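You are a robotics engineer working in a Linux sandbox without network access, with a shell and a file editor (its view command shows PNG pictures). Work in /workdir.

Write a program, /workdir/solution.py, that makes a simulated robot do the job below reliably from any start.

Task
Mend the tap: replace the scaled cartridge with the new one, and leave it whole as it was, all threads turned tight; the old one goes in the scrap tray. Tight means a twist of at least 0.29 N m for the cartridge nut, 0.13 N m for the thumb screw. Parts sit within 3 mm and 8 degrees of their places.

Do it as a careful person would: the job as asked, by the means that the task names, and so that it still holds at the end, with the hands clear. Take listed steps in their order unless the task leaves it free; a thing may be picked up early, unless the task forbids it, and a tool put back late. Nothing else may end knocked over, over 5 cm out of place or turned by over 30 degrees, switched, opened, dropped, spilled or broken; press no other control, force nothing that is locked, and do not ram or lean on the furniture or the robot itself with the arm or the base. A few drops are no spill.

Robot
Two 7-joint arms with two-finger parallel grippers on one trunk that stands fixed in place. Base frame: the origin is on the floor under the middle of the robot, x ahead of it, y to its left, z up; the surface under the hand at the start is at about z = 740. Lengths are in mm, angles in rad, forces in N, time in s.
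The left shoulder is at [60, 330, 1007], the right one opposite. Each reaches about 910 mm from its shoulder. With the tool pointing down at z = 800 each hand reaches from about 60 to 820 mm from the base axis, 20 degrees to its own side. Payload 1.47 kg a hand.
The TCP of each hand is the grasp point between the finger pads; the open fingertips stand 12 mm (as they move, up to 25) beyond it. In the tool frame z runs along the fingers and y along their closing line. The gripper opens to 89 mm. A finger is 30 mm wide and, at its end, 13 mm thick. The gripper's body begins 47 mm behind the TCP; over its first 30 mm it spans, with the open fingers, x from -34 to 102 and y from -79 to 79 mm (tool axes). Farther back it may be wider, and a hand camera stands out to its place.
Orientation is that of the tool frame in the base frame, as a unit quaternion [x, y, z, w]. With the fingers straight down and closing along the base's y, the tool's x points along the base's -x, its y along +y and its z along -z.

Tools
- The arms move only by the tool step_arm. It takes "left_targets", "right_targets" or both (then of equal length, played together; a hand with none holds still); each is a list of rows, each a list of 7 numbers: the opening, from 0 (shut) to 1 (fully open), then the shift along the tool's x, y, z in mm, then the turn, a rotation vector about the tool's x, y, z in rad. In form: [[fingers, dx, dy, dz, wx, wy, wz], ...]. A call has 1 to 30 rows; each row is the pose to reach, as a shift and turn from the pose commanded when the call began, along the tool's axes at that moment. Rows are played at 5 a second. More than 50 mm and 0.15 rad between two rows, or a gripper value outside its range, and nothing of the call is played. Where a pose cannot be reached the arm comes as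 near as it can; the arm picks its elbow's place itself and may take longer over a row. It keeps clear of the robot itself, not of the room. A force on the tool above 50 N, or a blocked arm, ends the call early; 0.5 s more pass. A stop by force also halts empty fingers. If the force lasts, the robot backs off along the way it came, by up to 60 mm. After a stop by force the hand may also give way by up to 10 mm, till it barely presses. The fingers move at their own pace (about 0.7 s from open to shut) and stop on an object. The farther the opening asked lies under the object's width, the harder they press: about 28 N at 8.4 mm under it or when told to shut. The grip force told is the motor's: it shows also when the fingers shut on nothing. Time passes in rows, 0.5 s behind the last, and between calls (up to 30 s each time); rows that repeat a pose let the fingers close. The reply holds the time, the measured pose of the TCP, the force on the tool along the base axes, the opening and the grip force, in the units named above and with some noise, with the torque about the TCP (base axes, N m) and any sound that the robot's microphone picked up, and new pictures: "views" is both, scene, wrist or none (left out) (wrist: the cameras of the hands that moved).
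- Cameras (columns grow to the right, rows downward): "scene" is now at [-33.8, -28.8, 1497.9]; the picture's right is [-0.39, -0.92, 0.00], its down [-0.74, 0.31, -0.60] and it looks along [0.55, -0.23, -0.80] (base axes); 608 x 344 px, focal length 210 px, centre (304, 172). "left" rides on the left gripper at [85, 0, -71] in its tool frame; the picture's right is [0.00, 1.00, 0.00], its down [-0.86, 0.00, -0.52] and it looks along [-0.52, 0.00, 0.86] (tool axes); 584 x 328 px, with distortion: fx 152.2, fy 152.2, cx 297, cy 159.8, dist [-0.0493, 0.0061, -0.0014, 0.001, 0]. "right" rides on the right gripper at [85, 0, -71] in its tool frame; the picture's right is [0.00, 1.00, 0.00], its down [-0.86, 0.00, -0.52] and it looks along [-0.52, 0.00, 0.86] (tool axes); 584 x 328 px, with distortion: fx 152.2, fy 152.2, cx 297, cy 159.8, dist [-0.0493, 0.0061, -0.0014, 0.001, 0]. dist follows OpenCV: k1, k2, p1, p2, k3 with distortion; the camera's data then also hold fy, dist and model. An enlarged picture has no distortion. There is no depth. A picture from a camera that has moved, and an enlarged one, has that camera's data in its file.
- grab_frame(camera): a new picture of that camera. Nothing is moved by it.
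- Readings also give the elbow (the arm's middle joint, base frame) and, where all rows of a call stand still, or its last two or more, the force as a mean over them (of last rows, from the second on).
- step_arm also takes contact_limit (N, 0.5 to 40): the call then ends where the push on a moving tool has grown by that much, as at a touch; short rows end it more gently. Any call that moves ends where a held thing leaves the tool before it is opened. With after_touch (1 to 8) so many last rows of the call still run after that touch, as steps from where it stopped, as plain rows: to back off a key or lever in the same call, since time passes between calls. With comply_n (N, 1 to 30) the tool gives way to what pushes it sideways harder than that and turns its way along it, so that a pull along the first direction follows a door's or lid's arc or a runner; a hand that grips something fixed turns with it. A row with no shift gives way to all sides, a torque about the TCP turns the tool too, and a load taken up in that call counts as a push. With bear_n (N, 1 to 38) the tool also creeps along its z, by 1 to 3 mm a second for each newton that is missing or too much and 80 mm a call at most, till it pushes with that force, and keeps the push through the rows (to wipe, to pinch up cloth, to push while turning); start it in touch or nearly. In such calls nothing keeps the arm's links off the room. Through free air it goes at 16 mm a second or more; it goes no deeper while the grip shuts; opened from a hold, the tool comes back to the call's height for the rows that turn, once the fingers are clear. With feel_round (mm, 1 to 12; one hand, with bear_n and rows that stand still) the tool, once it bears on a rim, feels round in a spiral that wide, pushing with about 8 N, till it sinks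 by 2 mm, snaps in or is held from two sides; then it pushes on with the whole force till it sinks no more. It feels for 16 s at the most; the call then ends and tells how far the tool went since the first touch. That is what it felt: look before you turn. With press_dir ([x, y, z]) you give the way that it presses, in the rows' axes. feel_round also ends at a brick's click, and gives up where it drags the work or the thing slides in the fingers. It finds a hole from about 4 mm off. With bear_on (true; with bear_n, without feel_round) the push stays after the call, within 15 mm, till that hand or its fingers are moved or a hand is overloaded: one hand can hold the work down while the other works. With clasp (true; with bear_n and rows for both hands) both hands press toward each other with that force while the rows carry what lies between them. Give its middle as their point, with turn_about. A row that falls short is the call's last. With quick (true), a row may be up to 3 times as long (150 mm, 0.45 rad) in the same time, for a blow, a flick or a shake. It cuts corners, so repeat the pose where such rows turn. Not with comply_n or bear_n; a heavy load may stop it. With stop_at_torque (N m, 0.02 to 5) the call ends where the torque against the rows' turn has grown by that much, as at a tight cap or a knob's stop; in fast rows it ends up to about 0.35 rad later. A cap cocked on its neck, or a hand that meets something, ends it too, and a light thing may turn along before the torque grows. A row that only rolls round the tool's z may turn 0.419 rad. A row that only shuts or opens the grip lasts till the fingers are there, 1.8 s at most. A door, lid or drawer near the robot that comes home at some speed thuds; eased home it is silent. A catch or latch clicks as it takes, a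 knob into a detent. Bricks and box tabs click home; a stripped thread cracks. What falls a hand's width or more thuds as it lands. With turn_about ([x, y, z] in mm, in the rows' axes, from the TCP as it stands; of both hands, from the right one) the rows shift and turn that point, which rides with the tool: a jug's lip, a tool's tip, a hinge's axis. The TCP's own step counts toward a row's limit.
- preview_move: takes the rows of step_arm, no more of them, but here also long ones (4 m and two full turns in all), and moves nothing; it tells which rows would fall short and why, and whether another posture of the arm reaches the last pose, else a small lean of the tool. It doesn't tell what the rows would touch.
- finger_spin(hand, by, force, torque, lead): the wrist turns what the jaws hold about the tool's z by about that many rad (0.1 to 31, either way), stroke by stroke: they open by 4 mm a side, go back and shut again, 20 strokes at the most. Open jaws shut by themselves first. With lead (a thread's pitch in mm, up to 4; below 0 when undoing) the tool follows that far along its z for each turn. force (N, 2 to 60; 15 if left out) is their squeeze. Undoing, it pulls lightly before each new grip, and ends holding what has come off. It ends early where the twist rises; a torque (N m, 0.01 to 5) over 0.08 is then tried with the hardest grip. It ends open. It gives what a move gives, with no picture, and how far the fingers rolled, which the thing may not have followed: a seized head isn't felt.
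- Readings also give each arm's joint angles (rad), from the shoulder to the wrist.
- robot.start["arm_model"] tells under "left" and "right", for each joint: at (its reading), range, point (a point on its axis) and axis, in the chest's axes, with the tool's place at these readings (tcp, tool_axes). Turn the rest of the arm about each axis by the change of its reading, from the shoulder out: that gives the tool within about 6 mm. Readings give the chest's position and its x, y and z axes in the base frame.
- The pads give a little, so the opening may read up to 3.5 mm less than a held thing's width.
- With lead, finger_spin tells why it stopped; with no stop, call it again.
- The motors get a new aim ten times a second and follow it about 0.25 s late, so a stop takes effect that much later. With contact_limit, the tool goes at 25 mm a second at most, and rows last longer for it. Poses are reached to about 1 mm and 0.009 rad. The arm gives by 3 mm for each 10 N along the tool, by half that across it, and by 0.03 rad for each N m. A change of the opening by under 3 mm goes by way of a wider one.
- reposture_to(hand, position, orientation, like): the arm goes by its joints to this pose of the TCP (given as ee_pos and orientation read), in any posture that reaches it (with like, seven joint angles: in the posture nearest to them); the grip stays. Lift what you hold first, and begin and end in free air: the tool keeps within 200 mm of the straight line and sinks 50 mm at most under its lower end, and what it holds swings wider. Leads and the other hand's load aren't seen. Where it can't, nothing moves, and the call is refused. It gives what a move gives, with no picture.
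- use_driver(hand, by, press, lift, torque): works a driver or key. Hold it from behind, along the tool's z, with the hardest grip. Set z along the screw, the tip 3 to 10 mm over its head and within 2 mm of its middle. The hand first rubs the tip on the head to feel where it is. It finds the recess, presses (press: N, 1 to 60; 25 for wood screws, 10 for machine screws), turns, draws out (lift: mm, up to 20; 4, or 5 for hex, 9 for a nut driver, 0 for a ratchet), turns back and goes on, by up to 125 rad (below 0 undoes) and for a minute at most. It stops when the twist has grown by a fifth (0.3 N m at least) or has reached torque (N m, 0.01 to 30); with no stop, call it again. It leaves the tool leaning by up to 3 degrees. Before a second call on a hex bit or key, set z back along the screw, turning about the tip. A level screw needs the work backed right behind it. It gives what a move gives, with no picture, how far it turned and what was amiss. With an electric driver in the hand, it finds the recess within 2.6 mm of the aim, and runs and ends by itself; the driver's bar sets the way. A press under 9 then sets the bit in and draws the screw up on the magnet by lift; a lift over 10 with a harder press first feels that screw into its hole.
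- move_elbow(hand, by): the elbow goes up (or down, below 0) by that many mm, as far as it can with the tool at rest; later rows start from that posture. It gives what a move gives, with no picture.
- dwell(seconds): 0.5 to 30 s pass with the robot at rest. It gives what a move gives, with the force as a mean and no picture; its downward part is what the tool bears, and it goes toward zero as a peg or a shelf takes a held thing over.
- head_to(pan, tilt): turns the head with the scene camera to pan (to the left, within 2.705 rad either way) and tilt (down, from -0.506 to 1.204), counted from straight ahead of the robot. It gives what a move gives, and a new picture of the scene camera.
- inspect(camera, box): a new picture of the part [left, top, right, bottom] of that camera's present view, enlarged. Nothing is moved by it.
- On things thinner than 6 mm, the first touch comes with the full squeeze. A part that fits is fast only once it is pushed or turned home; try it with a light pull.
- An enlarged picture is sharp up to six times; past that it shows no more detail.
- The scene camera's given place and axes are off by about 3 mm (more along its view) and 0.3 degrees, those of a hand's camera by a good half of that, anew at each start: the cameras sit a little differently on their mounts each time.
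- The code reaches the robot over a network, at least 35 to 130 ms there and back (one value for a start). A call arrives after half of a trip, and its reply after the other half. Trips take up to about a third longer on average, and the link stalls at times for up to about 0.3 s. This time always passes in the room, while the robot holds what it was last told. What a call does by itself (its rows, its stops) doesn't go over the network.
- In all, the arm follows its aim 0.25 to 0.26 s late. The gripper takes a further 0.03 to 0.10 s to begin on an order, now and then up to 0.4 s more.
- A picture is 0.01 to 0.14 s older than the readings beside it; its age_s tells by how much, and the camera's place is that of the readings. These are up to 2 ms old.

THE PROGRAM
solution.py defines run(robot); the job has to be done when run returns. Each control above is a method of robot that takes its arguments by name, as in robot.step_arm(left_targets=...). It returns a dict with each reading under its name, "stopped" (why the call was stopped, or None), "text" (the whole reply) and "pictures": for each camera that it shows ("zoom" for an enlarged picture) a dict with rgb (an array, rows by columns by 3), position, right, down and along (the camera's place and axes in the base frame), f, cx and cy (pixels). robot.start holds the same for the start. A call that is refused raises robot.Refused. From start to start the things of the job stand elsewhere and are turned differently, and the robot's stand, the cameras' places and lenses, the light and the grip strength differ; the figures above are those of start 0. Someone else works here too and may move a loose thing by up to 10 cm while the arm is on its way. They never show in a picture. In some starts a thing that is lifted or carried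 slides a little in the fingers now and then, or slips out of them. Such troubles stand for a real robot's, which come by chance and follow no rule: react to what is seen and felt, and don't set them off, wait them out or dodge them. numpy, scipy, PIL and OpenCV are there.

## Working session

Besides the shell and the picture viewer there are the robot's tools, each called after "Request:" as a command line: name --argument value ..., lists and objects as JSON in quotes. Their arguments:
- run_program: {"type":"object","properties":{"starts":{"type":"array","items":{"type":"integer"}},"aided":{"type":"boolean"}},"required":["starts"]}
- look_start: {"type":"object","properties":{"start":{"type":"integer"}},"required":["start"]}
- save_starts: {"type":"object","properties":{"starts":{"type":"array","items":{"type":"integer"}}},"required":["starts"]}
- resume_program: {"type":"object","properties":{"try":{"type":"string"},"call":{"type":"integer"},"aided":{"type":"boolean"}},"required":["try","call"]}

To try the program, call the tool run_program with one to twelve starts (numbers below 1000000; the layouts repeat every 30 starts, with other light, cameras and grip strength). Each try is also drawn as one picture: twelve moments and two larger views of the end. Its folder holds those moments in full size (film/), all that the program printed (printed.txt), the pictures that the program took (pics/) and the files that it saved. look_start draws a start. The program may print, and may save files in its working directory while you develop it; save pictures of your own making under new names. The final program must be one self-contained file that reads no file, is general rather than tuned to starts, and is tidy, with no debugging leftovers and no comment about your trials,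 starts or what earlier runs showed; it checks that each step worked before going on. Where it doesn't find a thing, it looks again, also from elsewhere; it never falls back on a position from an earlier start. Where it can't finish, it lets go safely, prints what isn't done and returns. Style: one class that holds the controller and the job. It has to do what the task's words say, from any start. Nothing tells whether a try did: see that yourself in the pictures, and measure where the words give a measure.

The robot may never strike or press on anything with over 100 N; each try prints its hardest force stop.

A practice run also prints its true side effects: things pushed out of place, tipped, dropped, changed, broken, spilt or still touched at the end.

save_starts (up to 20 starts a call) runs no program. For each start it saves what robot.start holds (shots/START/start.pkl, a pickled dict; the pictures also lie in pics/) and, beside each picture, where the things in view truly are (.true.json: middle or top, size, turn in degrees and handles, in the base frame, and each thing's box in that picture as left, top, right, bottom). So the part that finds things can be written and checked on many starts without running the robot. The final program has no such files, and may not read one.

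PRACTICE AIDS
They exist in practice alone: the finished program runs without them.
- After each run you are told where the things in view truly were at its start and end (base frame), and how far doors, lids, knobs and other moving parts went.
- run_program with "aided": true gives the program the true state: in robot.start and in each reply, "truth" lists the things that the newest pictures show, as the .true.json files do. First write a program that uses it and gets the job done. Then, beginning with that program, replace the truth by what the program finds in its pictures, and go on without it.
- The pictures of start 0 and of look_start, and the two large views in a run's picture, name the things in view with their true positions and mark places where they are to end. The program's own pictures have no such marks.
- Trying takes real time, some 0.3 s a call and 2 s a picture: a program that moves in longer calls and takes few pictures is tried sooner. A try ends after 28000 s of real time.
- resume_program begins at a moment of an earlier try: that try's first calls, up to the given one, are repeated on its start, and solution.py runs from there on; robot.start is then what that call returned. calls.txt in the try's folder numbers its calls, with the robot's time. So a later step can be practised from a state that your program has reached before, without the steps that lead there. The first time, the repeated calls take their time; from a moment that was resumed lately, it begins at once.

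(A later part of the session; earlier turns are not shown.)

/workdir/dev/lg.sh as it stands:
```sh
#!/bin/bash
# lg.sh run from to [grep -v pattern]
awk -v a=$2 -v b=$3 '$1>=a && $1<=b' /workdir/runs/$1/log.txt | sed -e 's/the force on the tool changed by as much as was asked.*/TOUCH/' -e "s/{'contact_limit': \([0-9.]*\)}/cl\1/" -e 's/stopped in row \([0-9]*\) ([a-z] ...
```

Request:
run_program --starts '[154,155,156,157,158,159,160,161,162,163,164,165]' --aided true

```text
start 154: the program ran to its end; ended at 974 s after 455 calls; force stops 0; side effects: none; picture: runs/041_start154/film.png
truly, at the start (base frame, mm): new cartridge middle [667.0, 213.0, 787.0], turned 147.0 degrees; tap lever middle [563.0, -100.0, 873.0], turned -90.0 degrees; cover dome middle [597.0, -100.0, 846.0], turned -90.0 degrees; thumb screw middle [597.0, -100.0, 881.0], turned -90.0 degrees; scrap top [635.0, -350.0, 744.0], turned -82.0 degrees; tap kit board middle [566.0, 185.0, 754.0], turned -111.0 degrees; mixer tap middle [562.0, -100.0, 790.0], turned -90.0 degrees
truly, at the end (base frame, mm): new cartridge middle [594.0, -96.0, 848.0], turned -80.0 degrees; tap lever middle [562.0, -101.0, 873.0], turned -80.0 degrees; cover dome middle [595.0, -96.0, 846.0], turned -80.0 degrees; thumb screw middle [595.0, -96.0, 881.0], turned 128.0 degrees; scaled cartridge middle [632.0, -354.0, 762.0], turned -113.0 degrees; scrap top [635.0, -350.0, 744.0], turned -82.0 degrees; brown site box right front ear middle [422.0, 662.0, 741.0], turned to -0.0 degrees (shut 90.0, open 0.0); clip pack middle [512.0, 490.0, 749.0], turned -86.0 degrees; brown site box right inner wall middle [504.0, 599.0, 741.0], turned to 0.0 degrees (shut 90.0, open 0.0);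 brown site box right wall top middle [504.0, 628.0, 741.0], turned to 0.0 degrees (shut 90.0, open 0.0); brown site box right outer wall middle [504.0, 657.0, 741.0], turned to 0.0 degrees (shut 90.0, open 0.0); brown site box front wall middle [421.0, 780.0, 741.0], turned to 0.0 degrees (shut 90.0, open 0.0)
truly, parts that move: brown site box right front ear turns from 90 (shut) to 0 (open) degrees: -0 at the start, -0 to -0 on the way, -0 at the end; brown site box right inner wall turns from 90 (shut) to 0 (open) degrees: 0 at the start, 0 to 0 on the way, 0 at the end; brown site box right wall top turns from 90 (shut) to 0 (open) degrees: 0 at the start, 0 to 0 on the way, 0 at the end; brown site box right outer wall turns from 90 (shut) to 0 (open) degrees: 0 at the start, 0 to 0 on the way, 0 at the end; brown site box front wall turns from 90 (shut) to 0 (open) degrees: 0 at the start, 0 to 0 on the way, 0 at the end
CATCH nut 12.5
Trying to take off the cartridge nut: the cartridge nut slipped out of the fingers.
Trying to put the old cartridge in the scrap tray: the old cartridge slipped out of the fingers.
Trying to fit the lever: the lever slipped out of the fingers.
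The tap is mended.
t 974 cpu 228 pics 101

start 155: the program ran to its end; ended at 1769 s after 782 calls; force stops 0; side effects: none; picture: runs/041_start155/film.png
truly, at the start (base frame, mm): new cartridge middle [384.0, 208.0, 787.0], turned -156.0 degrees; tap lever middle [413.0, -50.0, 873.0], turned -90.0 degrees; cover dome middle [447.0, -50.0, 846.0], turned -90.0 degrees; thumb screw middle [447.0, -50.0, 881.0], turned -90.0 degrees; scrap top [493.0, -294.0, 744.0], turned -73.0 degrees; mixer tap middle [412.0, -50.0, 790.0], turned -90.0 degrees; tap kit board middle [414.0, 238.0, 754.0], turned -101.0 degrees; scrap tray middle [493.0, -294.0, 755.0], turned -73.0 degrees
truly, at the end (base frame, mm): new cartridge middle [446.0, -50.0, 848.0], turned -92.0 degrees; tap lever middle [413.0, -49.0, 873.0], turned -92.0 degrees; cover dome middle [447.0, -50.0, 846.0], turned 92.0 degrees; thumb screw middle [447.0, -50.0, 881.0], turned 96.0 degrees; scaled cartridge middle [494.0, -294.0, 777.0], turned -79.0 degrees; scrap top [494.0, -294.0, 744.0], turned -73.0 degrees; clip pack middle [362.0, 540.0, 749.0], turned -86.0 degrees; brown site box right inner wall middle [354.0, 649.0, 741.0], turned to 0.0 degrees (shut 90.0, open 0.0); brown site box right wall top middle [354.0, 678.0, 741.0], turned to 0.0 degrees (shut 90.0, open 0.0); olive pack middle [472.0, 540.0, 749.0], turned -86.0 degrees; brown site box right front ear middle [272.0, 712.0, 741.0], turned to -0.0 degrees (shut 90.0, open 0.0); brown site box right outer wall middle [354.0, 707.0, 741.0], turned to 0.0 degrees (shut 90.0, open 0.0); brown site box right back ear middle [435.0, 712.0, 741.0], turned to 0.0 degrees (shut 90.0, open 0.0)
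truly, parts that move: brown site box right inner wall turns from 90 (shut) to 0 (open) degrees: 0 at the start, 0 to 0 on the way, 0 at the end; brown site box right wall top turns from 90 (shut) to 0 (open) degrees: 0 at the start, 0 to 0 on the way, 0 at the end; brown site box right front ear turns from 90 (shut) to 0 (open) degrees: -0 at the start, -0 to -0 on the way, -0 at the end; brown site box right outer wall turns from 90 (shut) to 0 (open) degrees: 0 at the start, 0 to 0 on the way, 0 at the end; brown site box right back ear turns from 90 (shut) to 0 (open) degrees: 0 at the start, 0 to 0 on the way, 0 at the end; brown site box right lid wing turns from 90 (shut) to 0 (open) degrees: 0 at the start, 0 to 0 on the way, 0 at the end; brown site box back wall turns from 90 (shut) to 0 (open) degrees: -0 at the start, -0 to -0 on the way, -0 at the end; brown site box front wall turns from 90 (shut) to 0 (open) degrees: 0 at the start, 0 to 0 on the way, 0 at the end
CATCH lever 0.0
Trying to take off the lever: the lever slipped out of the fingers.
CATCH nut 11.9
Trying to take off the cartridge nut: the cartridge nut slipped out of the fingers.
Trying to fit the new cartridge: the new cartridge slipped out of the fingers.
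Trying to fit the cartridge nut: the cartridge nut slipped out of the fingers.
Trying to fit the cover dome: the cover dome slipped out of the fingers.
Trying to fit the cover dome: the cover dome was not found.
Trying to fit the lever: the lever slipped out of the fingers.
Trying to fit the lever: the fingers had no room at the lever.
Trying to fit the lever: the lever does not go on.
The tap is mended.
t 1769 cpu 485 pics 221

start 156: the program ran to its end; ended at 1147 s after 532 calls; force stops 0; side effects: none; picture: runs/041_start156/film.png
truly, at the start (base frame, mm): new cartridge middle [505.0, 321.0, 787.0], turned -82.0 degrees; tap lever middle [563.0, 0.0, 873.0], turned -90.0 degrees; cover dome middle [597.0, 0.0, 846.0], turned -90.0 degrees; thumb screw middle [597.0, 0.0, 881.0], turned -90.0 degrees; scrap top [640.0, -239.0, 744.0], turned -105.0 degrees; mixer tap middle [562.0, 0.0, 790.0], turned -90.0 degrees; tap kit board middle [501.0, 240.0, 754.0], turned -92.0 degrees
truly, at the end (base frame, mm): new cartridge middle [596.0, 1.0, 848.0], turned -92.0 degrees; tap lever middle [563.0, 1.0, 873.0], turned -92.0 degrees; cover dome middle [597.0, 0.0, 846.0], turned 40.0 degrees; thumb screw middle [597.0, 0.0, 881.0], turned -41.0 degrees; scaled cartridge middle [643.0, -238.0, 777.0], turned -97.0 degrees; scrap top [640.0, -239.0, 744.0], turned -105.0 degrees; clip pack middle [512.0, 590.0, 749.0], turned -86.0 degrees; brown site box right front ear middle [422.0, 762.0, 741.0], turned to -0.0 degrees (shut 90.0, open 0.0); brown site box right inner wall middle [504.0, 699.0, 741.0], turned to 0.0 degrees (shut 90.0, open 0.0)
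truly, parts that move: brown site box right front ear turns from 90 (shut) to 0 (open) degrees: -0 at the start, -0 to -0 on the way, -0 at the end; brown site box right inner wall turns from 90 (shut) to 0 (open) degrees: 0 at the start, 0 to 0 on the way, 0 at the end; brown site box right wall top turns from 90 (shut) to 0 (open) degrees: 0 at the start, 0 to 0 on the way, 0 at the end; brown site box right back ear turns from 90 (shut) to 0 (open) degrees: 0 at the start, 0 to 0 on the way, 0 at the end; brown site box right outer wall turns from 90 (shut) to 0 (open) degrees: 0 at the start, 0 to 0 on the way, 0 at the end; brown site box right lid wing turns from 90 (shut) to 0 (open) degrees: 0 at the start, 0 to 0 on the way, 0 at the end; brown site box back wall turns from 90 (shut) to 0 (open) degrees: -0 at the start, -0 to -0 on the way, -0 at the end
Trying to take off the thumb screw: the thumb screw slipped out of the fingers.
Trying to take off the thumb screw: the fingers had no room at the thumb screw.
Trying to take off the thumb screw: the fingers had no room at the thumb screw.
Trying to take off the thumb screw: the fingers had no room at the thumb screw.
CATCH dome 9.5
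Trying to take off the cover dome: the cover dome slipped out of the fingers.
Trying to take off the cover dome: the cover dome slipped out of the fingers.
CATCH nut 12.4
Trying to take off the cartridge nut: the cartridge nut slipped out of the fingers.
The tap is mended.
t 1147 cpu 309 pics 108

start 157: the program ran to its end; ended at 1091 s after 554 calls; force stops 0; side effects: none; picture: runs/041_start157/film.png
truly, at the start (base frame, mm): new cartridge middle [514.0, 343.0, 773.0], turned -147.0 degrees; tap lever middle [463.0, -50.0, 873.0], turned -90.0 degrees; cover dome middle [497.0, -50.0, 846.0], turned -90.0 degrees; thumb screw middle [497.0, -50.0, 881.0], turned -90.0 degrees; scrap top [505.0, -248.0, 744.0], turned -115.0 degrees; scrap tray middle [505.0, -248.0, 755.0], turned -115.0 degrees; mixer tap middle [462.0, -50.0, 790.0], turned -90.0 degrees; tap kit board middle [444.0, 173.0, 754.0], turned -82.0 degrees; tap leaflet middle [740.0, -92.0, 873.0], turned -83.0 degrees
truly, at the end (base frame, mm): new cartridge middle [496.0, -50.0, 848.0], turned -89.0 degrees; tap lever middle [463.0, -48.0, 873.0], turned -93.0 degrees; cover dome middle [497.0, -49.0, 846.0], turned 159.0 degrees; thumb screw middle [497.0, -49.0, 881.0], turned 101.0 degrees; scaled cartridge middle [505.0, -248.0, 777.0], turned -95.0 degrees; scrap top [505.0, -248.0, 744.0], turned -115.0 degrees; clip pack middle [412.0, 540.0, 749.0], turned -86.0 degrees; brown site box right inner wall middle [404.0, 649.0, 741.0], turned to 0.0 degrees (shut 90.0, open 0.0); brown site box right front ear middle [322.0, 712.0, 741.0], turned to -0.0 degrees (shut 90.0, open 0.0); brown site box right wall top middle [404.0, 678.0, 741.0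], turned to 0.0 degrees (shut 90.0, open 0.0); brown site box right outer wall middle [404.0, 707.0, 741.0], turned to 0.0 degrees (shut 90.0, open 0.0); olive pack middle [522.0, 540.0, 749.0], turned -86.0 degrees; brown site box right back ear middle [485.0, 712.0, 741.0], turned to 0.0 degrees (shut 90.0, open 0.0)
truly, parts that move: brown site box right inner wall turns from 90 (shut) to 0 (open) degrees: 0 at the start, 0 to 0 on the way, 0 at the end; brown site box right front ear turns from 90 (shut) to 0 (open) degrees: -0 at the start, -0 to -0 on the way, -0 at the end; brown site box right wall top turns from 90 (shut) to 0 (open) degrees: 0 at the start, 0 to 0 on the way, 0 at the end; brown site box right outer wall turns from 90 (shut) to 0 (open) degrees: 0 at the start, 0 to 0 on the way, 0 at the end; brown site box right back ear turns from 90 (shut) to 0 (open) degrees: 0 at the start, 0 to 0 on the way, 0 at the end; brown site box right lid wing turns from 90 (shut) to 0 (open) degrees: 0 at the start, 0 to 0 on the way, 0 at the end
CATCH lever 0.0
Trying to take off the lever: the lever slipped out of the fingers.
CATCH dome 8.9
Trying to take off the cover dome: the cover dome slipped out of the fingers.
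Trying to take off the cover dome: the cover dome slipped out of the fingers.
CATCH nut 11.9
Trying to take off the cartridge nut: the cartridge nut slipped out of the fingers.
Trying to fit the new cartridge: the new cartridge slipped out of the fingers.
Trying to fit the cartridge nut: the cartridge nut slipped out of the fingers.
The tap is mended.
t 1091 cpu 219 pics 122

start 158: the program ran to its end; ended at 1011 s after 488 calls; force stops 0; side effects: none; picture: runs/041_start158/film.png
truly, at the start (base frame, mm): new cartridge middle [515.0, 375.0, 773.0], turned 94.0 degrees; tap lever middle [413.0, 0.0, 873.0], turned -90.0 degrees; cover dome middle [447.0, 0.0, 846.0], turned -90.0 degrees; thumb screw middle [447.0, 0.0, 881.0], turned -90.0 degrees; scrap top [474.0, -159.0, 744.0], turned -94.0 degrees; mixer tap middle [412.0, 0.0, 790.0], turned -90.0 degrees; scrap tray middle [474.0, -159.0, 755.0], turned -94.0 degrees; tap kit board middle [377.0, 265.0, 754.0], turned -103.0 degrees; tap leaflet middle [664.0, -43.0, 873.0], turned -96.0 degrees
truly, at the end (base frame, mm): new cartridge middle [446.0, 0.0, 848.0], turned -88.0 degrees; tap lever middle [414.0, -1.0, 873.0], turned -88.0 degrees; cover dome middle [447.0, 0.0, 846.0], turned -90.0 degrees; thumb screw middle [447.0, 0.0, 881.0], turned -159.0 degrees; scaled cartridge middle [476.0, -153.0, 761.0], turned 157.0 degrees; scrap top [475.0, -155.0, 744.0], turned -94.0 degrees; clip pack middle [362.0, 590.0, 749.0], turned -86.0 degrees; brown site box right inner wall middle [354.0, 699.0, 741.0], turned to 0.0 degrees (shut 90.0, open 0.0); olive pack middle [472.0, 590.0, 749.0], turned -86.0 degrees; brown site box right wall top middle [354.0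, 728.0, 741.0], turned to 0.0 degrees (shut 90.0, open 0.0); brown site box right outer wall middle [354.0, 757.0, 741.0], turned to 0.0 degrees (shut 90.0, open 0.0); brown site box right front ear middle [272.0, 762.0, 741.0], turned to -0.0 degrees (shut 90.0, open 0.0); brown site box right back ear middle [435.0, 762.0, 741.0], turned to 0.0 degrees (shut 90.0, open 0.0)
truly, parts that move: brown site box right inner wall turns from 90 (shut) to 0 (open) degrees: 0 at the start, 0 to 0 on the way, 0 at the end; brown site box right wall top turns from 90 (shut) to 0 (open) degrees: 0 at the start, 0 to 0 on the way, 0 at the end; brown site box right front ear turns from 90 (shut) to 0 (open) degrees: -0 at the start, -0 to -0 on the way, -0 at the end; brown site box right outer wall turns from 90 (shut) to 0 (open) degrees: 0 at the start, 0 to 0 on the way, 0 at the end; brown site box right back ear turns from 90 (shut) to 0 (open) degrees: 0 at the start, 0 to 0 on the way, 0 at the end; brown site box right lid wing turns from 90 (shut) to 0 (open) degrees: 0 at the start, 0 to 0 on the way, 0 at the end
CATCH lever 0.2
Trying to take off the lever: the lever slipped out of the fingers.
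Trying to take off the cartridge nut: the cartridge nut slipped out of the fingers.
Trying to put the old cartridge in the scrap tray: the old cartridge slipped out of the fingers.
Trying to fasten the lever with the thumb screw: the thumb screw slipped out of the fingers.
The tap is mended.
t 1011 cpu 197 pics 115

start 159: the program ran to its end; ended at 814 s after 434 calls; force stops 0; side effects: none; picture: runs/041_start159/film.png
truly, at the start (base frame, mm): new cartridge middle [388.0, 299.0, 787.0], turned -10.0 degrees; tap lever middle [463.0, 0.0, 873.0], turned -90.0 degrees; cover dome middle [497.0, 0.0, 846.0], turned -90.0 degrees; thumb screw middle [497.0, 0.0, 881.0], turned -90.0 degrees; scrap top [566.0, -233.0, 744.0], turned -58.0 degrees; mixer tap middle [462.0, 0.0, 790.0], turned -90.0 degrees; tap kit board middle [444.0, 282.0, 754.0], turned -66.0 degrees
truly, at the end (base frame, mm): new cartridge middle [496.0, 0.0, 848.0], turned -89.0 degrees; tap lever middle [463.0, 1.0, 873.0], turned -91.0 degrees; cover dome middle [497.0, 0.0, 846.0], turned -89.0 degrees; thumb screw middle [497.0, 0.0, 881.0], turned 87.0 degrees; scaled cartridge middle [566.0, -232.0, 777.0], turned -97.0 degrees; scrap top [566.0, -233.0, 744.0], turned -58.0 degrees; clip pack middle [412.0, 590.0, 749.0], turned -86.0 degrees; brown site box right inner wall middle [404.0, 699.0, 741.0], turned to 0.0 degrees (shut 90.0, open 0.0); brown site box right wall top middle [404.0, 728.0, 741.0], turned to 0.0 degrees (shut 90.0, open 0.0); brown site box right front ear middle [322.0, 762.0, 741.0], turned to -0.0 degrees (shut 90.0, open 0.0); olive pack middle [522.0, 590.0, 749.0], turned -86.0 degrees; brown site box right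 outer wall middle [404.0, 757.0, 741.0], turned to 0.0 degrees (shut 90.0, open 0.0)
truly, parts that move: brown site box right inner wall turns from 90 (shut) to 0 (open) degrees: 0 at the start, 0 to 0 on the way, 0 at the end; brown site box right wall top turns from 90 (shut) to 0 (open) degrees: 0 at the start, 0 to 0 on the way, 0 at the end; brown site box right front ear turns from 90 (shut) to 0 (open) degrees: -0 at the start, -0 to -0 on the way, -0 at the end; brown site box right outer wall turns from 90 (shut) to 0 (open) degrees: 0 at the start, 0 to 0 on the way, 0 at the end
Trying to take off the thumb screw: the thumb screw slipped out of the fingers.
CATCH nut 12.4
Trying to take off the cartridge nut: the cartridge nut slipped out of the fingers.
The tap is mended.
t 814 cpu 117 pics 85

start 160: the program ran to its end; ended at 1476 s after 662 calls; force stops 0; side effects: none; picture: runs/041_start160/film.png
truly, at the start (base frame, mm): new cartridge middle [606.0, 207.0, 787.0], turned 167.0 degrees; tap lever middle [513.0, 0.0, 873.0], turned -90.0 degrees; cover dome middle [547.0, 0.0, 846.0], turned -90.0 degrees; thumb screw middle [547.0, 0.0, 881.0], turned -90.0 degrees; scrap top [560.0, -175.0, 744.0], turned -70.0 degrees; mixer tap middle [512.0, 0.0, 790.0], turned -90.0 degrees; scrap tray middle [560.0, -175.0, 755.0], turned -70.0 degrees; tap kit board middle [519.0, 250.0, 754.0], turned -77.0 degrees
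truly, at the end (base frame, mm): new cartridge middle [546.0, 0.0, 848.0], turned -91.0 degrees; tap lever middle [513.0, 1.0, 873.0], turned -91.0 degrees; cover dome middle [547.0, 0.0, 846.0], turned 27.0 degrees; thumb screw middle [547.0, 0.0, 881.0], turned -152.0 degrees; scaled cartridge middle [563.0, -180.0, 777.0], turned -89.0 degrees; scrap top [563.0, -179.0, 744.0], turned -70.0 degrees; clip pack middle [462.0, 590.0, 749.0], turned -86.0 degrees; brown site box right inner wall middle [454.0, 699.0, 741.0], turned to 0.0 degrees (shut 90.0, open 0.0); brown site box right front ear middle [372.0, 762.0, 741.0], turned to -0.0 degrees (shut 90.0, open 0.0); brown site box right wall top middle [454.0, 728.0, 741.0], turned to 0.0 degrees (shut 90.0, open 0.0); brown site box right outer wall middle [454.0, 757.0, 741.0], turned to 0.0 degrees (shut 90.0, open 0.0); olive pack middle [572.0, 590.0, 749.0], turned -86.0 degrees
truly, parts that move: brown site box right inner wall turns from 90 (shut) to 0 (open) degrees: 0 at the start, 0 to 0 on the way, 0 at the end; brown site box right front ear turns from 90 (shut) to 0 (open) degrees: -0 at the start, -0 to -0 on the way, -0 at the end; brown site box right wall top turns from 90 (shut) to 0 (open) degrees: 0 at the start, 0 to 0 on the way, 0 at the end; brown site box right outer wall turns from 90 (shut) to 0 (open) degrees: 0 at the start, 0 to 0 on the way, 0 at the end
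Trying to take off the thumb screw: the thumb screw slipped out of the fingers.
Trying to take off the lever: the lever slipped out of the fingers.
CATCH nut 12.7
Trying to take off the cartridge nut: the cartridge nut slipped out of the fingers.
Trying to fit the cartridge nut: the cartridge nut slipped out of the fingers.
Trying to fit the cartridge nut: the cartridge nut slipped out of the fingers.
Trying to fit the cover dome: the cover dome slipped out of the fingers.
Trying to fasten the lever with the thumb screw: the thumb screw slipped out of the fingers.
The tap is mended.
t 1476 cpu 437 pics 211

start 161: the program ran to its end; ended at 1333 s after 591 calls; force stops 0; side effects: none; picture: runs/041_start161/film.png
truly, at the start (base frame, mm): new cartridge middle [399.0, 387.0, 773.0], turned -96.0 degrees; tap lever middle [463.0, 0.0, 873.0], turned -90.0 degrees; cover dome middle [497.0, 0.0, 846.0], turned -90.0 degrees; thumb screw middle [497.0, 0.0, 881.0], turned -90.0 degrees; scrap top [506.0, -225.0, 744.0], turned -99.0 degrees; scrap tray middle [506.0, -225.0, 755.0], turned -99.0 degrees; mixer tap middle [462.0, 0.0, 790.0], turned -90.0 degrees; tap kit board middle [450.0, 260.0, 754.0], turned -60.0 degrees; tap leaflet middle [723.0, 65.0, 873.0], turned -84.0 degrees
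truly, at the end (base frame, mm): new cartridge middle [495.0, 1.0, 848.0], turned -88.0 degrees; tap lever middle [463.0, 0.0, 873.0], turned -88.0 degrees; cover dome middle [497.0, 0.0, 846.0], turned 176.0 degrees; thumb screw middle [497.0, 0.0, 881.0], turned -164.0 degrees; scaled cartridge middle [505.0, -223.0, 762.0], turned -120.0 degrees; scrap top [506.0, -225.0, 744.0], turned -99.0 degrees; clip pack middle [412.0, 590.0, 749.0], turned -86.0 degrees; brown site box right inner wall middle [404.0, 699.0, 741.0], turned to 0.0 degrees (shut 90.0, open 0.0); brown site box right wall top middle [404.0, 728.0, 741.0], turned to 0.0 degrees (shut 90.0, open 0.0); olive pack middle [522.0, 590.0, 749.0], turned -86.0 degrees; brown site box right front ear middle [323.0, 762.0, 741.0], turned to -0.0 degrees (shut 90.0, open 0.0); brown site box right outer wall middle [404.0, 757.0, 741.0], turned to 0.0 degrees (shut 90.0, open 0.0)
truly, parts that move: brown site box right inner wall turns from 90 (shut) to 0 (open) degrees: 0 at the start, 0 to 0 on the way, 0 at the end; brown site box right wall top turns from 90 (shut) to 0 (open) degrees: 0 at the start, 0 to 0 on the way, 0 at the end; brown site box right front ear turns from 90 (shut) to 0 (open) degrees: -0 at the start, -0 to -0 on the way, -0 at the end; brown site box right outer wall turns from 90 (shut) to 0 (open) degrees: 0 at the start, 0 to 0 on the way, 0 at the end; brown site box right back ear turns from 90 (shut) to 0 (open) degrees: 0 at the start, 0 to 0 on the way, 0 at the end; brown site box right lid wing turns from 90 (shut) to 0 (open) degrees: 0 at the start, 0 to 0 on the way, 0 at the end
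CATCH dome 8.6
Trying to take off the cover dome: the cover dome slipped out of the fingers.
Trying to take off the cover dome: the cover dome slipped out of the fingers.
Trying to put the old cartridge in the scrap tray: the old cartridge slipped out of the fingers.
Trying to fasten the lever with the thumb screw: the thumb screw slipped out of the fingers.
Trying to fasten the lever with the thumb screw: there is no free place for the thumb screw.
The tap is mended.
t 1332 cpu 314 pics 141

start 162: the program ran to its end; ended at 920 s after 465 calls; force stops 0; side effects: none; picture: runs/041_start162/film.png
truly, at the start (base frame, mm): new cartridge middle [482.0, 131.0, 787.0], turned -168.0 degrees; tap lever middle [563.0, -50.0, 873.0], turned -90.0 degrees; cover dome middle [597.0, -50.0, 846.0], turned -90.0 degrees; thumb screw middle [597.0, -50.0, 881.0], turned -90.0 degrees; scrap top [618.0, -214.0, 744.0], turned -83.0 degrees; tap kit board middle [491.0, 169.0, 754.0], turned -87.0 degrees; scrap tray middle [618.0, -214.0, 755.0], turned -83.0 degrees; mixer tap middle [562.0, -50.0, 790.0], turned -90.0 degrees
truly, at the end (base frame, mm): new cartridge middle [596.0, -49.0, 848.0], turned -90.0 degrees; tap lever middle [563.0, -49.0, 873.0], turned -89.0 degrees; cover dome middle [597.0, -49.0, 846.0], turned 58.0 degrees; thumb screw middle [597.0, -49.0, 881.0], turned 64.0 degrees; scaled cartridge middle [625.0, -221.0, 761.0], turned 153.0 degrees; scrap top [622.0, -211.0, 744.0], turned -83.0 degrees; clip pack middle [512.0, 540.0, 749.0], turned -86.0 degrees; brown site box right front ear middle [422.0, 712.0, 741.0], turned to -0.0 degrees (shut 90.0, open 0.0); brown site box right inner wall middle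 [504.0, 649.0, 741.0], turned to 0.0 degrees (shut 90.0, open 0.0); brown site box right wall top middle [504.0, 678.0, 741.0], turned to 0.0 degrees (shut 90.0, open 0.0); brown site box right outer wall middle [504.0, 707.0, 741.0], turned to 0.0 degrees (shut 90.0, open 0.0)
truly, parts that move: brown site box right front ear turns from 90 (shut) to 0 (open) degrees: -0 at the start, -0 to -0 on the way, -0 at the end; brown site box right inner wall turns from 90 (shut) to 0 (open) degrees: 0 at the start, 0 to 0 on the way, 0 at the end; brown site box right wall top turns from 90 (shut) to 0 (open) degrees: 0 at the start, 0 to 0 on the way, 0 at the end; brown site box right outer wall turns from 90 (shut) to 0 (open) degrees: 0 at the start, 0 to 0 on the way, 0 at the end
Trying to take off the cover dome: the cover dome slipped out of the fingers.
CATCH nut 12.6
Trying to take off the cartridge nut: the cartridge nut slipped out of the fingers.
Trying to put the old cartridge in the scrap tray: the old cartridge slipped out of the fingers.
Trying to fit the new cartridge: the new cartridge slipped out of the fingers.
The tap is mended.
t 920 cpu 166 pics 105

start 163: the program ran to its end; ended at 1437 s after 646 calls; force stops 0; side effects: none; picture: runs/041_start163/film.png
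truly, at the start (base frame, mm): new cartridge middle [470.0, 218.0, 787.0], turned 74.0 degrees; tap lever middle [563.0, -100.0, 873.0], turned -90.0 degrees; cover dome middle [597.0, -100.0, 846.0], turned -90.0 degrees; thumb screw middle [597.0, -100.0, 881.0], turned -90.0 degrees; scrap top [605.0, -295.0, 744.0], turned -83.0 degrees; mixer tap middle [562.0, -100.0, 790.0], turned -90.0 degrees; scrap tray middle [605.0, -295.0, 755.0], turned -83.0 degrees; tap kit board middle [506.0, 174.0, 754.0], turned -106.0 degrees
truly, at the end (base frame, mm): new cartridge middle [596.0, -100.0, 848.0], turned -91.0 degrees; tap lever middle [563.0, -102.0, 873.0], turned -86.0 degrees; cover dome middle [597.0, -100.0, 846.0], turned -35.0 degrees; thumb screw middle [597.0, -100.0, 881.0], turned 119.0 degrees; scaled cartridge middle [603.0, -303.0, 761.0], turned 26.0 degrees; scrap top [607.0, -303.0, 744.0], turned -83.0 degrees; brown site box right front ear middle [422.0, 662.0, 741.0], turned to -0.0 degrees (shut 90.0, open 0.0); clip pack middle [512.0, 490.0, 749.0], turned -86.0 degrees; brown site box right inner wall middle [504.0, 599.0, 741.0], turned to 0.0 degrees (shut 90.0, open 0.0); brown site box right wall top middle [504.0, 628.0, 741.0], turned to 0.0 degrees (shut 90.0, open 0.0); brown site box right outer wall middle [504.0, 657.0, 741.0], turned to 0.0 degrees (shut 90.0, open 0.0); brown site box front wall middle [421.0, 780.0, 741.0], turned to 0.0 degrees (shut 90.0, open 0.0)
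truly, parts that move: brown site box right front ear turns from 90 (shut) to 0 (open) degrees: -0 at the start, -0 to -0 on the way, -0 at the end; brown site box right inner wall turns from 90 (shut) to 0 (open) degrees: 0 at the start, 0 to 0 on the way, 0 at the end; brown site box right wall top turns from 90 (shut) to 0 (open) degrees: 0 at the start, 0 to 0 on the way, 0 at the end; brown site box right outer wall turns from 90 (shut) to 0 (open) degrees: 0 at the start, 0 to 0 on the way, 0 at the end; brown site box front wall turns from 90 (shut) to 0 (open) degrees: 0 at the start, 0 to 0 on the way, 0 at the end
CATCH lever 0.1
Trying to take off the lever: the lever slipped out of the fingers.
Trying to take off the lever: the lever slipped out of the fingers.
CATCH nut 12.0
Trying to take off the cartridge nut: the cartridge nut slipped out of the fingers.
Trying to put the old cartridge in the scrap tray: the old cartridge slipped out of the fingers.
Trying to fit the new cartridge: the new cartridge slipped out of the fingers.
Trying to fit the cartridge nut: the cartridge nut slipped out of the fingers.
Trying to fit the cover dome: the cover dome slipped out of the fingers.
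Trying to fit the cover dome: the cover dome slipped out of the fingers.
The tap is mended.
t 1437 cpu 365 pics 166

start 164: the program ran to its end; ended at 1212 s after 573 calls; force stops 0; side effects: none; picture: runs/041_start164/film.png
truly, at the start (base frame, mm): new cartridge middle [666.0, 309.0, 773.0], turned -143.0 degrees; tap lever middle [563.0, 0.0, 873.0], turned -90.0 degrees; cover dome middle [597.0, 0.0, 846.0], turned -90.0 degrees; thumb screw middle [597.0, 0.0, 881.0], turned -90.0 degrees; scrap top [611.0, -199.0, 744.0], turned -91.0 degrees; mixer tap middle [562.0, 0.0, 790.0], turned -90.0 degrees; scrap tray middle [611.0, -199.0, 755.0], turned -91.0 degrees; tap kit board middle [572.0, 250.0, 754.0], turned -77.0 degrees
truly, at the end (base frame, mm): new cartridge middle [596.0, 1.0, 848.0], turned -92.0 degrees; tap lever middle [563.0, 2.0, 873.0], turned -93.0 degrees; cover dome middle [597.0, 0.0, 846.0], turned -90.0 degrees; thumb screw middle [597.0, 0.0, 881.0], turned 100.0 degrees; scaled cartridge middle [611.0, -200.0, 777.0], turned -92.0 degrees; scrap top [611.0, -199.0, 744.0], turned -91.0 degrees; clip pack middle [512.0, 590.0, 749.0], turned -86.0 degrees; brown site box right front ear middle [422.0, 762.0, 741.0], turned to -0.0 degrees (shut 90.0, open 0.0); brown site box right inner wall middle [504.0, 699.0, 741.0], turned to 0.0 degrees (shut 90.0, open 0.0)
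truly, parts that move: brown site box right front ear turns from 90 (shut) to 0 (open) degrees: -0 at the start, -0 to -0 on the way, -0 at the end; brown site box right inner wall turns from 90 (shut) to 0 (open) degrees: 0 at the start, 0 to 0 on the way, 0 at the end; brown site box right wall top turns from 90 (shut) to 0 (open) degrees: 0 at the start, 0 to 0 on the way, 0 at the end
Trying to take off the lever: the lever slipped out of the fingers.
Trying to fit the new cartridge: the new cartridge slipped out of the fingers.
Trying to fit the cartridge nut: the cartridge nut slipped out of the fingers.
Trying to fit the cartridge nut: the cartridge nut slipped out of the fingers.
The tap is mended.
t 1212 cpu 295 pics 144

start 165: the program ran to its end; ended at 1386 s after 619 calls; force stops 0; side effects: none; picture: runs/041_start165/film.png
truly, at the start (base frame, mm): new cartridge middle [426.0, 197.0, 787.0], turned -9.0 degrees; tap lever middle [463.0, 50.0, 873.0], turned -90.0 degrees; cover dome middle [497.0, 50.0, 846.0], turned -90.0 degrees; thumb screw middle [497.0, 50.0, 881.0], turned -90.0 degrees; scrap top [522.0, -215.0, 744.0], turned -84.0 degrees; scrap tray middle [522.0, -215.0, 755.0], turned -84.0 degrees; mixer tap middle [462.0, 50.0, 790.0], turned -90.0 degrees; tap kit board middle [454.0, 305.0, 754.0], turned -82.0 degrees; tap leaflet middle [687.0, 163.0, 873.0], turned -91.0 degrees
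truly, at the end (base frame, mm): new cartridge middle [496.0, 50.0, 848.0], turned -91.0 degrees; tap lever middle [463.0, 50.0, 873.0], turned -91.0 degrees; cover dome middle [497.0, 50.0, 846.0], turned -90.0 degrees; thumb screw middle [497.0, 50.0, 881.0], turned -96.0 degrees; scaled cartridge middle [524.0, -208.0, 761.0], turned -107.0 degrees; scrap top [522.0, -215.0, 744.0], turned -84.0 degrees; clip pack middle [412.0, 640.0, 749.0], turned -86.0 degrees; brown site box right inner wall middle [404.0, 749.0, 741.0], turned to 0.0 degrees (shut 90.0, open 0.0); olive pack middle [522.0, 640.0, 749.0], turned -86.0 degrees; brown site box right wall top middle [404.0, 778.0, 741.0], turned to 0.0 degrees (shut 90.0, open 0.0); brown site box right front ear middle [323.0, 812.0, 741.0], turned to -0.0 degrees (shut 90.0, open 0.0)
truly, parts that move: brown site box right inner wall turns from 90 (shut) to 0 (open) degrees: 0 at the start, 0 to 0 on the way, 0 at the end; brown site box right wall top turns from 90 (shut) to 0 (open) degrees: 0 at the start, 0 to 0 on the way, 0 at the end; brown site box right front ear turns from 90 (shut) to 0 (open) degrees: -0 at the start, -0 to -0 on the way, -0 at the end
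Trying to take off the lever: the lever slipped out of the fingers.
Trying to take off the cartridge nut: the cartridge nut slipped out of the fingers.
CATCH nut 12.4
Trying to take off the cartridge nut: the cartridge nut slipped out of the fingers.
Trying to put the old cartridge in the scrap tray: the old cartridge slipped out of the fingers.
Trying to put the old cartridge in the scrap tray: the fingers had no room at the old cartridge.
Trying to put the old cartridge in the scrap tray: the fingers had no room at the old cartridge.
Trying to put the old cartridge in the scrap tray: the fingers had no room at the old cartridge.
Trying to fasten the lever with the thumb screw: the thumb screw slipped out of the fingers.
The tap is mended.
t 1386 cpu 359 pics 143
```

```bash
cd /workdir && grep -n "spot body\|DROP\|CATCH\|calibrate" runs/041_start154/log.txt | awk '!/spot body/ || $NF+0>=0' | grep -v "0\.[0-4][0-9]\]" | sed 's/  */ /g' | cut -c1-150 | tail -32
```

```text
7: 14 spot body [v1] 5 [([594.4 -98.7 740. ] ln0.00 x-3.14 z-1.49) 0.54] 0.3s
8: 14 spot body [v1] 5 [([593.8 -99.2 740. ] ln0.00 x3.13 z-0.74) 0.50] 0.1s
10: 14 spot body [v1] 5 [([594.9 -98.8 740. ] ln0.00 x-3.13 z-1.35) 0.51] 0.1s
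24: 30 < calibrate None ([597.1 -99.5 740.8] ln0.00 x-3.14 z-1.49)[ 84.1 -0.3 -74. 0.1 1.5 -0.4]ERR[0.1 0.5 1.3] tilt 0/0 dyaw 0 age 0
32: 57 < calibrate None ([597.1 -99.5 740.8] ln0.00 x-3.14 z-1.49)[ 84.2 0.6 -71.7 -2.7 0. -0.4]ERR[0.1 0.5 1.3] tilt 0/0 dyaw 0 age 0
253: 293 CATCH nut 12.5
264: 302 spot body [v35] 5 [([596.9 -99.4 740.8] ln0.00 x-3.14 z-2.87) 0.69] 0.1s
267: 302 spot body [v35] 5 [([596.5 -99.1 740.8] ln0.00 x-3.13 z-0.66) 0.61] 0.1s
341: 379 DROP old from [ 595.1 -170.6 864.7] to [636.0, -225.0, 758.0] tilt 90 tap [597.1 -99.5 740.8]
354: 394 spot body [v45] 5 [([595.2 -95.2 740.8] ln0.00 x-2.98 z-2.26) 0.79] 0.2s
355: 394 spot body [v45] 5 [([595.2 -95.1 740.8] ln0.00 x-2.97 z0.18) 0.78] 0.1s
362: 402 < calibrate None ([595.2 -95.7 740.8] ln0.00 x-2.98 z-2.26)[ 84.1 -0.3 -74. 0.1 1.5 -0.4]ERR[0.2 0.4 0.5] tilt 0/0 dyaw 69 age 0
441: 531 spot body [v64] 5 [([595. -95.3 740.8] ln0.00 x-2.98 z2.65) 0.77] 0.2s
444: 531 spot body [v64] 5 [([594.9 -95.3 740.8] ln0.00 x-2.97 z1.19) 0.75] 0.1s
486: 578 spot body [v68] 5 [([595.1 -95.3 740.8] ln0.00 x-2.98 z2.89) 0.79] 0.2s
488: 578 spot body [v68] 5 [([595. -95.2 740.8] ln0.00 x-2.97 z1.94) 0.75] 0.1s
559: 664 spot body [v72] 5 [([595.1 -95.9 740.8] ln0.00 x-2.98 z2.51) 0.77] 0.2s
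599: 700 spot body [v76] 5 [([595.3 -95.2 740.8] ln0.00 x-2.98 z1.05) 0.73] 0.2s
618: 715 DROP lever from [462.2 4.8 788.3] to [426.0, 11.0, 747.0] tilt 6 tap [595.2 -95.7 740.8]
628: 724 spot body [v78] 5 [([595.1 -95.6 740.8] ln0.00 x-2.98 z1.37) 0.75] 0.2s
663: 847 spot body [v91] 5 [([595.3 -95.4 740.8] ln0.00 x-2.98 z1.38) 0.75] 0.2s
707: 877 spot body [v96] 5 [([595.3 -95.4 740.8] ln0.00 x-2.98 z0.84) 0.69] 0.1s
782: 964 spot body [v100] 5 [([595.4 -95.2 740.8] ln0.00 x-2.98 z1.13) 0.70] 0.1s
```

```bash
cd /workdir && W=200 dev/lg.sh 041_start154 300 392 " spot " | grep -v "any \|^ *[0-9]* [<>] \(locate\|examine\)" | head -70
```

```text
 302 . 15 l [597.2 -100.2 969.1] t0.00 y2.47 [0.8 1. -0.5 0.5 0.4 1.6 -0.1] F [-0.3, 0.4, -0.3] Mz 0.0 w 89.0 0.1 
 304 . 6 l [597.4 -99.2 898.6] t0.00 y2.47 [0.9 0.9 -0.5 0.9 0.4 1.4 -0.2] F [-0.5, 0.3, 0.0] Mz -0.04 w 89.0 0.0 
 308 . 10 l [596.8 -99.1 900.2] t0.00 y0.52 [0.8 0.9 -0.2 0.9 0.1 1.3 -2. ] F [0.3, -0.6, 0.2] Mz -0.01 w 89.0 0.1 
 308 > set_aside l nut
 315 . 3 l [597. -98.9 900.9] t0.00 y0.52 [0.8 0.9 -0.2 0.9 0.1 1.3 -2. ] F [0.2, -0.4, -0.4] Mz -0.01 w 89.0 0.0 
 315 > unscrew l nut 4.38
 317 . 6 l [597.4 -99.5 891.6] t0.00 y0.07 [0.7 0.9 -0.1 0.9 0.1 1.3 -2.4] F [1.4, 0.7, 0.2] Mz 0.01 w 56.7 0.0 
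 319 . 6 l [597.6 -99.2 864.9] t0.00 y0.07 [0.7 0.9 -0.1 1. 0.1 1.2 -2.4] F [0.1, 0.2, 0.1] Mz 0.04 w 56.7 0.0 cl5 
 320 . 2 l [597.4 -99.2 864.7] t0.00 y-0.31 [0.7 0.9 -0.1 1. 0. 1.2 -2.8] F [0.7, 0.4, -0.3] Mz 0.03 w 56.7 0.1 
 321 . 1 l [597.2 -99.7 864.9] t0.00 y-0.31 [0.7 0.9 -0.1 1. 0. 1.2 -2.8] F [-0.6, 0.3, 0.4] Mz 0.01 w 44.7 27.2 
 322 . 1 l [597.2 -99.7 864.9] t0.00 y-0.31 [0.7 0.9 -0.1 1. 0. 1.2 -2.8] F [1.7, -3.2, -3.1] Mz 0.04 w 44.7 27.5 
 326 . 16 l [597.5 -100.1 868.2] t0.00 y5.28 [1.1 1.1 -0.9 1. 0.7 1.4 2.5] F [2.5, 0.0, -1.4] Mz -0.27 w 45.0 28.2 
 327 . 3 l [597.4 -99.8 871. ] t0.00 y5.29 [1.1 1.1 -0.9 0.9 0.7 1.4 2.5] F [2.2, -0.9, -0.7] Mz 0.02 w 45.0 27.7 
 327 > lift l
 329 . 5 l [597.4 -99.5 898.5] t0.00 y5.28 [1. 1. -0.9 0.9 0.7 1.5 2.6] F [-0.1, -0.5, 0.5] Mz 0.05 w 45.0 27.9 cl35 
 329 > park l
 335 . 22 l [417. -84.5 818.8] t0.00 y3.77 [1.5 0.6 -0.7 1.9 0.5 0.9 1.2] F [0.4, -0.4, 0.1] Mz 0.01 w 45.0 28.2 
 335 > is_bare l
 335 < is_bare True 
 335 > set_down l [417.1 -84.5 740.8] 3.77 0.00
 337 . 6 l [417.2 -85.2 790.4] t0.00 y3.77 [1.5 0.6 -0.7 1.9 0.6 0.8 1.1] F [-0.4, 0.8, -0.7] Mz 0.01 w 45.0 27.7 
 337 > in_hand l
 337 < in_hand 0.77 ([4.9 0. 31. ] ln3.14 x-0.31 z2.53)ERR[0.1 -0.4 1.4] t0/0 dyaw 149
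 338 . 1 l [412.6 -87.3 783.2] t0.00 y3.77 [1.5 0.6 -0.7 1.9 0.6 0.8 1.1] F [-0.6, 0.0, -0.6] Mz 0.03 w 45.0 27.3 cl4 
 340 . 14 l [414.1 -87.8 772. ] t0.00 y3.77 [1.5 0.7 -0.7 1.9 0.6 0.8 1.1] F [0.2, -0.7, -0.4] Mz -0.03 w 45.0 28.0 cl2.5 r6 TOUCH
 340 > let_go l
 341 . 1 l [414. -87.8 772. ] t0.00 y3.77 [1.5 0.7 -0.7 1.9 0.6 0.8 1.1] F [0.0, -0.4, 0.9] Mz -0.03 w 45.0 27.8 
 342 . 1 l [414. -87.8 772. ] t0.00 y3.77 [1.5 0.7 -0.7 1.9 0.6 0.8 1.1] F [-0.4, 0.1, -0.7] Mz 0.02 w 59.4 0.1 
 343 . 2 l [414.5 -87. 794.4] t0.00 y3.77 [1.5 0.6 -0.7 1.9 0.5 0.8 1.1] F [-0.6, 0.4, 0.0] Mz 0.0 w 59.4 0.0 
 344 . 3 l [417.6 -85. 804.8] t0.00 y3.77 [1.5 0.6 -0.7 1.9 0.5 0.9 1.1] F [0.6, -0.6, 0.8] Mz 0.02 w 88.9 0.1 
 344 > scrap_old l
 344 > find_tray l
 351 . 30 l [299.1 549.6 1101.7] t0.01 y1.30 [1.5 -1.6 -0.5 2. -1. 2.5 -1.3] F [-0.3, 0.1, 0.0] Mz 0.01 w 88.9 0.1 
 354 . 11 r [467.6 -329.5 1122.3] t0.00 y-0.59 [0. -0.2 -0. 1.8 -0. 1.5 -2.5] F [-0.7, 0.1, 0.2] Mz 0.0 w 88.9 0.0 
 354 > set_aside r old
 359 . 16 r [596.8 -99.5 924.6] t0.00 y-0.60 [0.2 0.4 0.2 1.6 -0.1 1.1 -2.1] F [-0.6, -0.3, -0.1] Mz 0.01 w 88.9 0.1 
 363 . 8 r [593.6 -96.1 924.4] t0.00 y-2.08 [0.4 0.4 0. 1.6 -0. 1.1 -0.6] F [0.6, 0.0, -0.5] Mz 0.0 w 88.9 0.0 
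 363 > pick_up r old ([595.1 -96.1 815.4] ln0.00 x0.17 z-1.87)
 369 . 3 r [594.7 -96.4 915.1] t0.00 y-2.08 [0.4 0.4 0. 1.6 -0. 1.1 -0.7] F [0.2, 0.0, 0.6] Mz -0.01 w 49.8 0.1 
 372 . 10 r [595.3 -96.3 868.5] t0.00 y-2.08 [0.4 0.5 0. 1.7 -0. 1. -0.6] F [-0.7, -0.1, 0.2] Mz -0.01 w 49.8 0.1 cl5 
 373 . 1 r [595.1 -96.4 868.5] t0.00 y-2.08 [0.4 0.5 0. 1.7 -0. 1. -0.6] F [-0.8, 0.4, -1.4] Mz 0.02 w 34.8 27.8 
 373 > lift r
 375 . 6 r [595.6 -96.1 903.4] t0.00 y-2.08 [0.4 0.4 0. 1.6 -0. 1.1 -0.6] F [0.0, 0.4, -0.9] Mz 0.0 w 34.8 27.9 cl35 
 375 > park r
 375 > put_in_tray r 0.00
 377 . 6 r [595.3 -170.8 917.8] t0.00 y-2.08 [0.3 0.3 -0. 1.8 0. 1.1 -0.8] F [-0.1, -1.5, 0.1] Mz -0.03 w 42.5 0.0 {'heard': 'thud'}
 379 DROP old from [595.1 -170.6 864.7] to [636.0, -225.0, 758.0] t90 tap [597.1 -99.5 740.8]
 379 ! put_in_tray RuntimeError('the old cartridge slipped out of the fingers')
 379 ! park RuntimeError('the old cartridge slipped out of the fingers')
 379 ! set_aside RuntimeError('the old cartridge slipped out of the fingers')
 379 ! scrap_old RuntimeError('the old cartridge slipped out of the fingers')
 379 > make_safe r
 380 . 3 r [595.3 -170.7 917.8] t0.00 y-2.08 [0.3 0.3 -0. 1.7 0. 1.1 -0.8] F [0.3, -0.4, 0.8] Mz -0.03 w 0.1 20.3 
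 381 . 1 r [595.3 -170.7 917.8] t0.00 y-2.08 [0.3 0.3 -0. 1.7 0. 1.1 -0.8] F [-0.2, 0.3, -0.1] Mz -0.04 w 30.2 0.1 
 383 . 5 r [595.4 -170.9 957.8] t0.00 y-2.08 [0.3 0.3 -0. 1.7 0. 1.2 -0.8] F [0.0, 0.1, -0.9] Mz -0.04 w 30.2 0.1 
 383 > watch_tap r
 388 . 20 r [299.1 -550.1 1100.4] t0.01 y-1.30 [0.1 -0.6 -0.6 2.1 -0.3 1.6 -2.2] F [-0.7, -1.3, -1.2] Mz 0.0 w 88.5 0.0 
```

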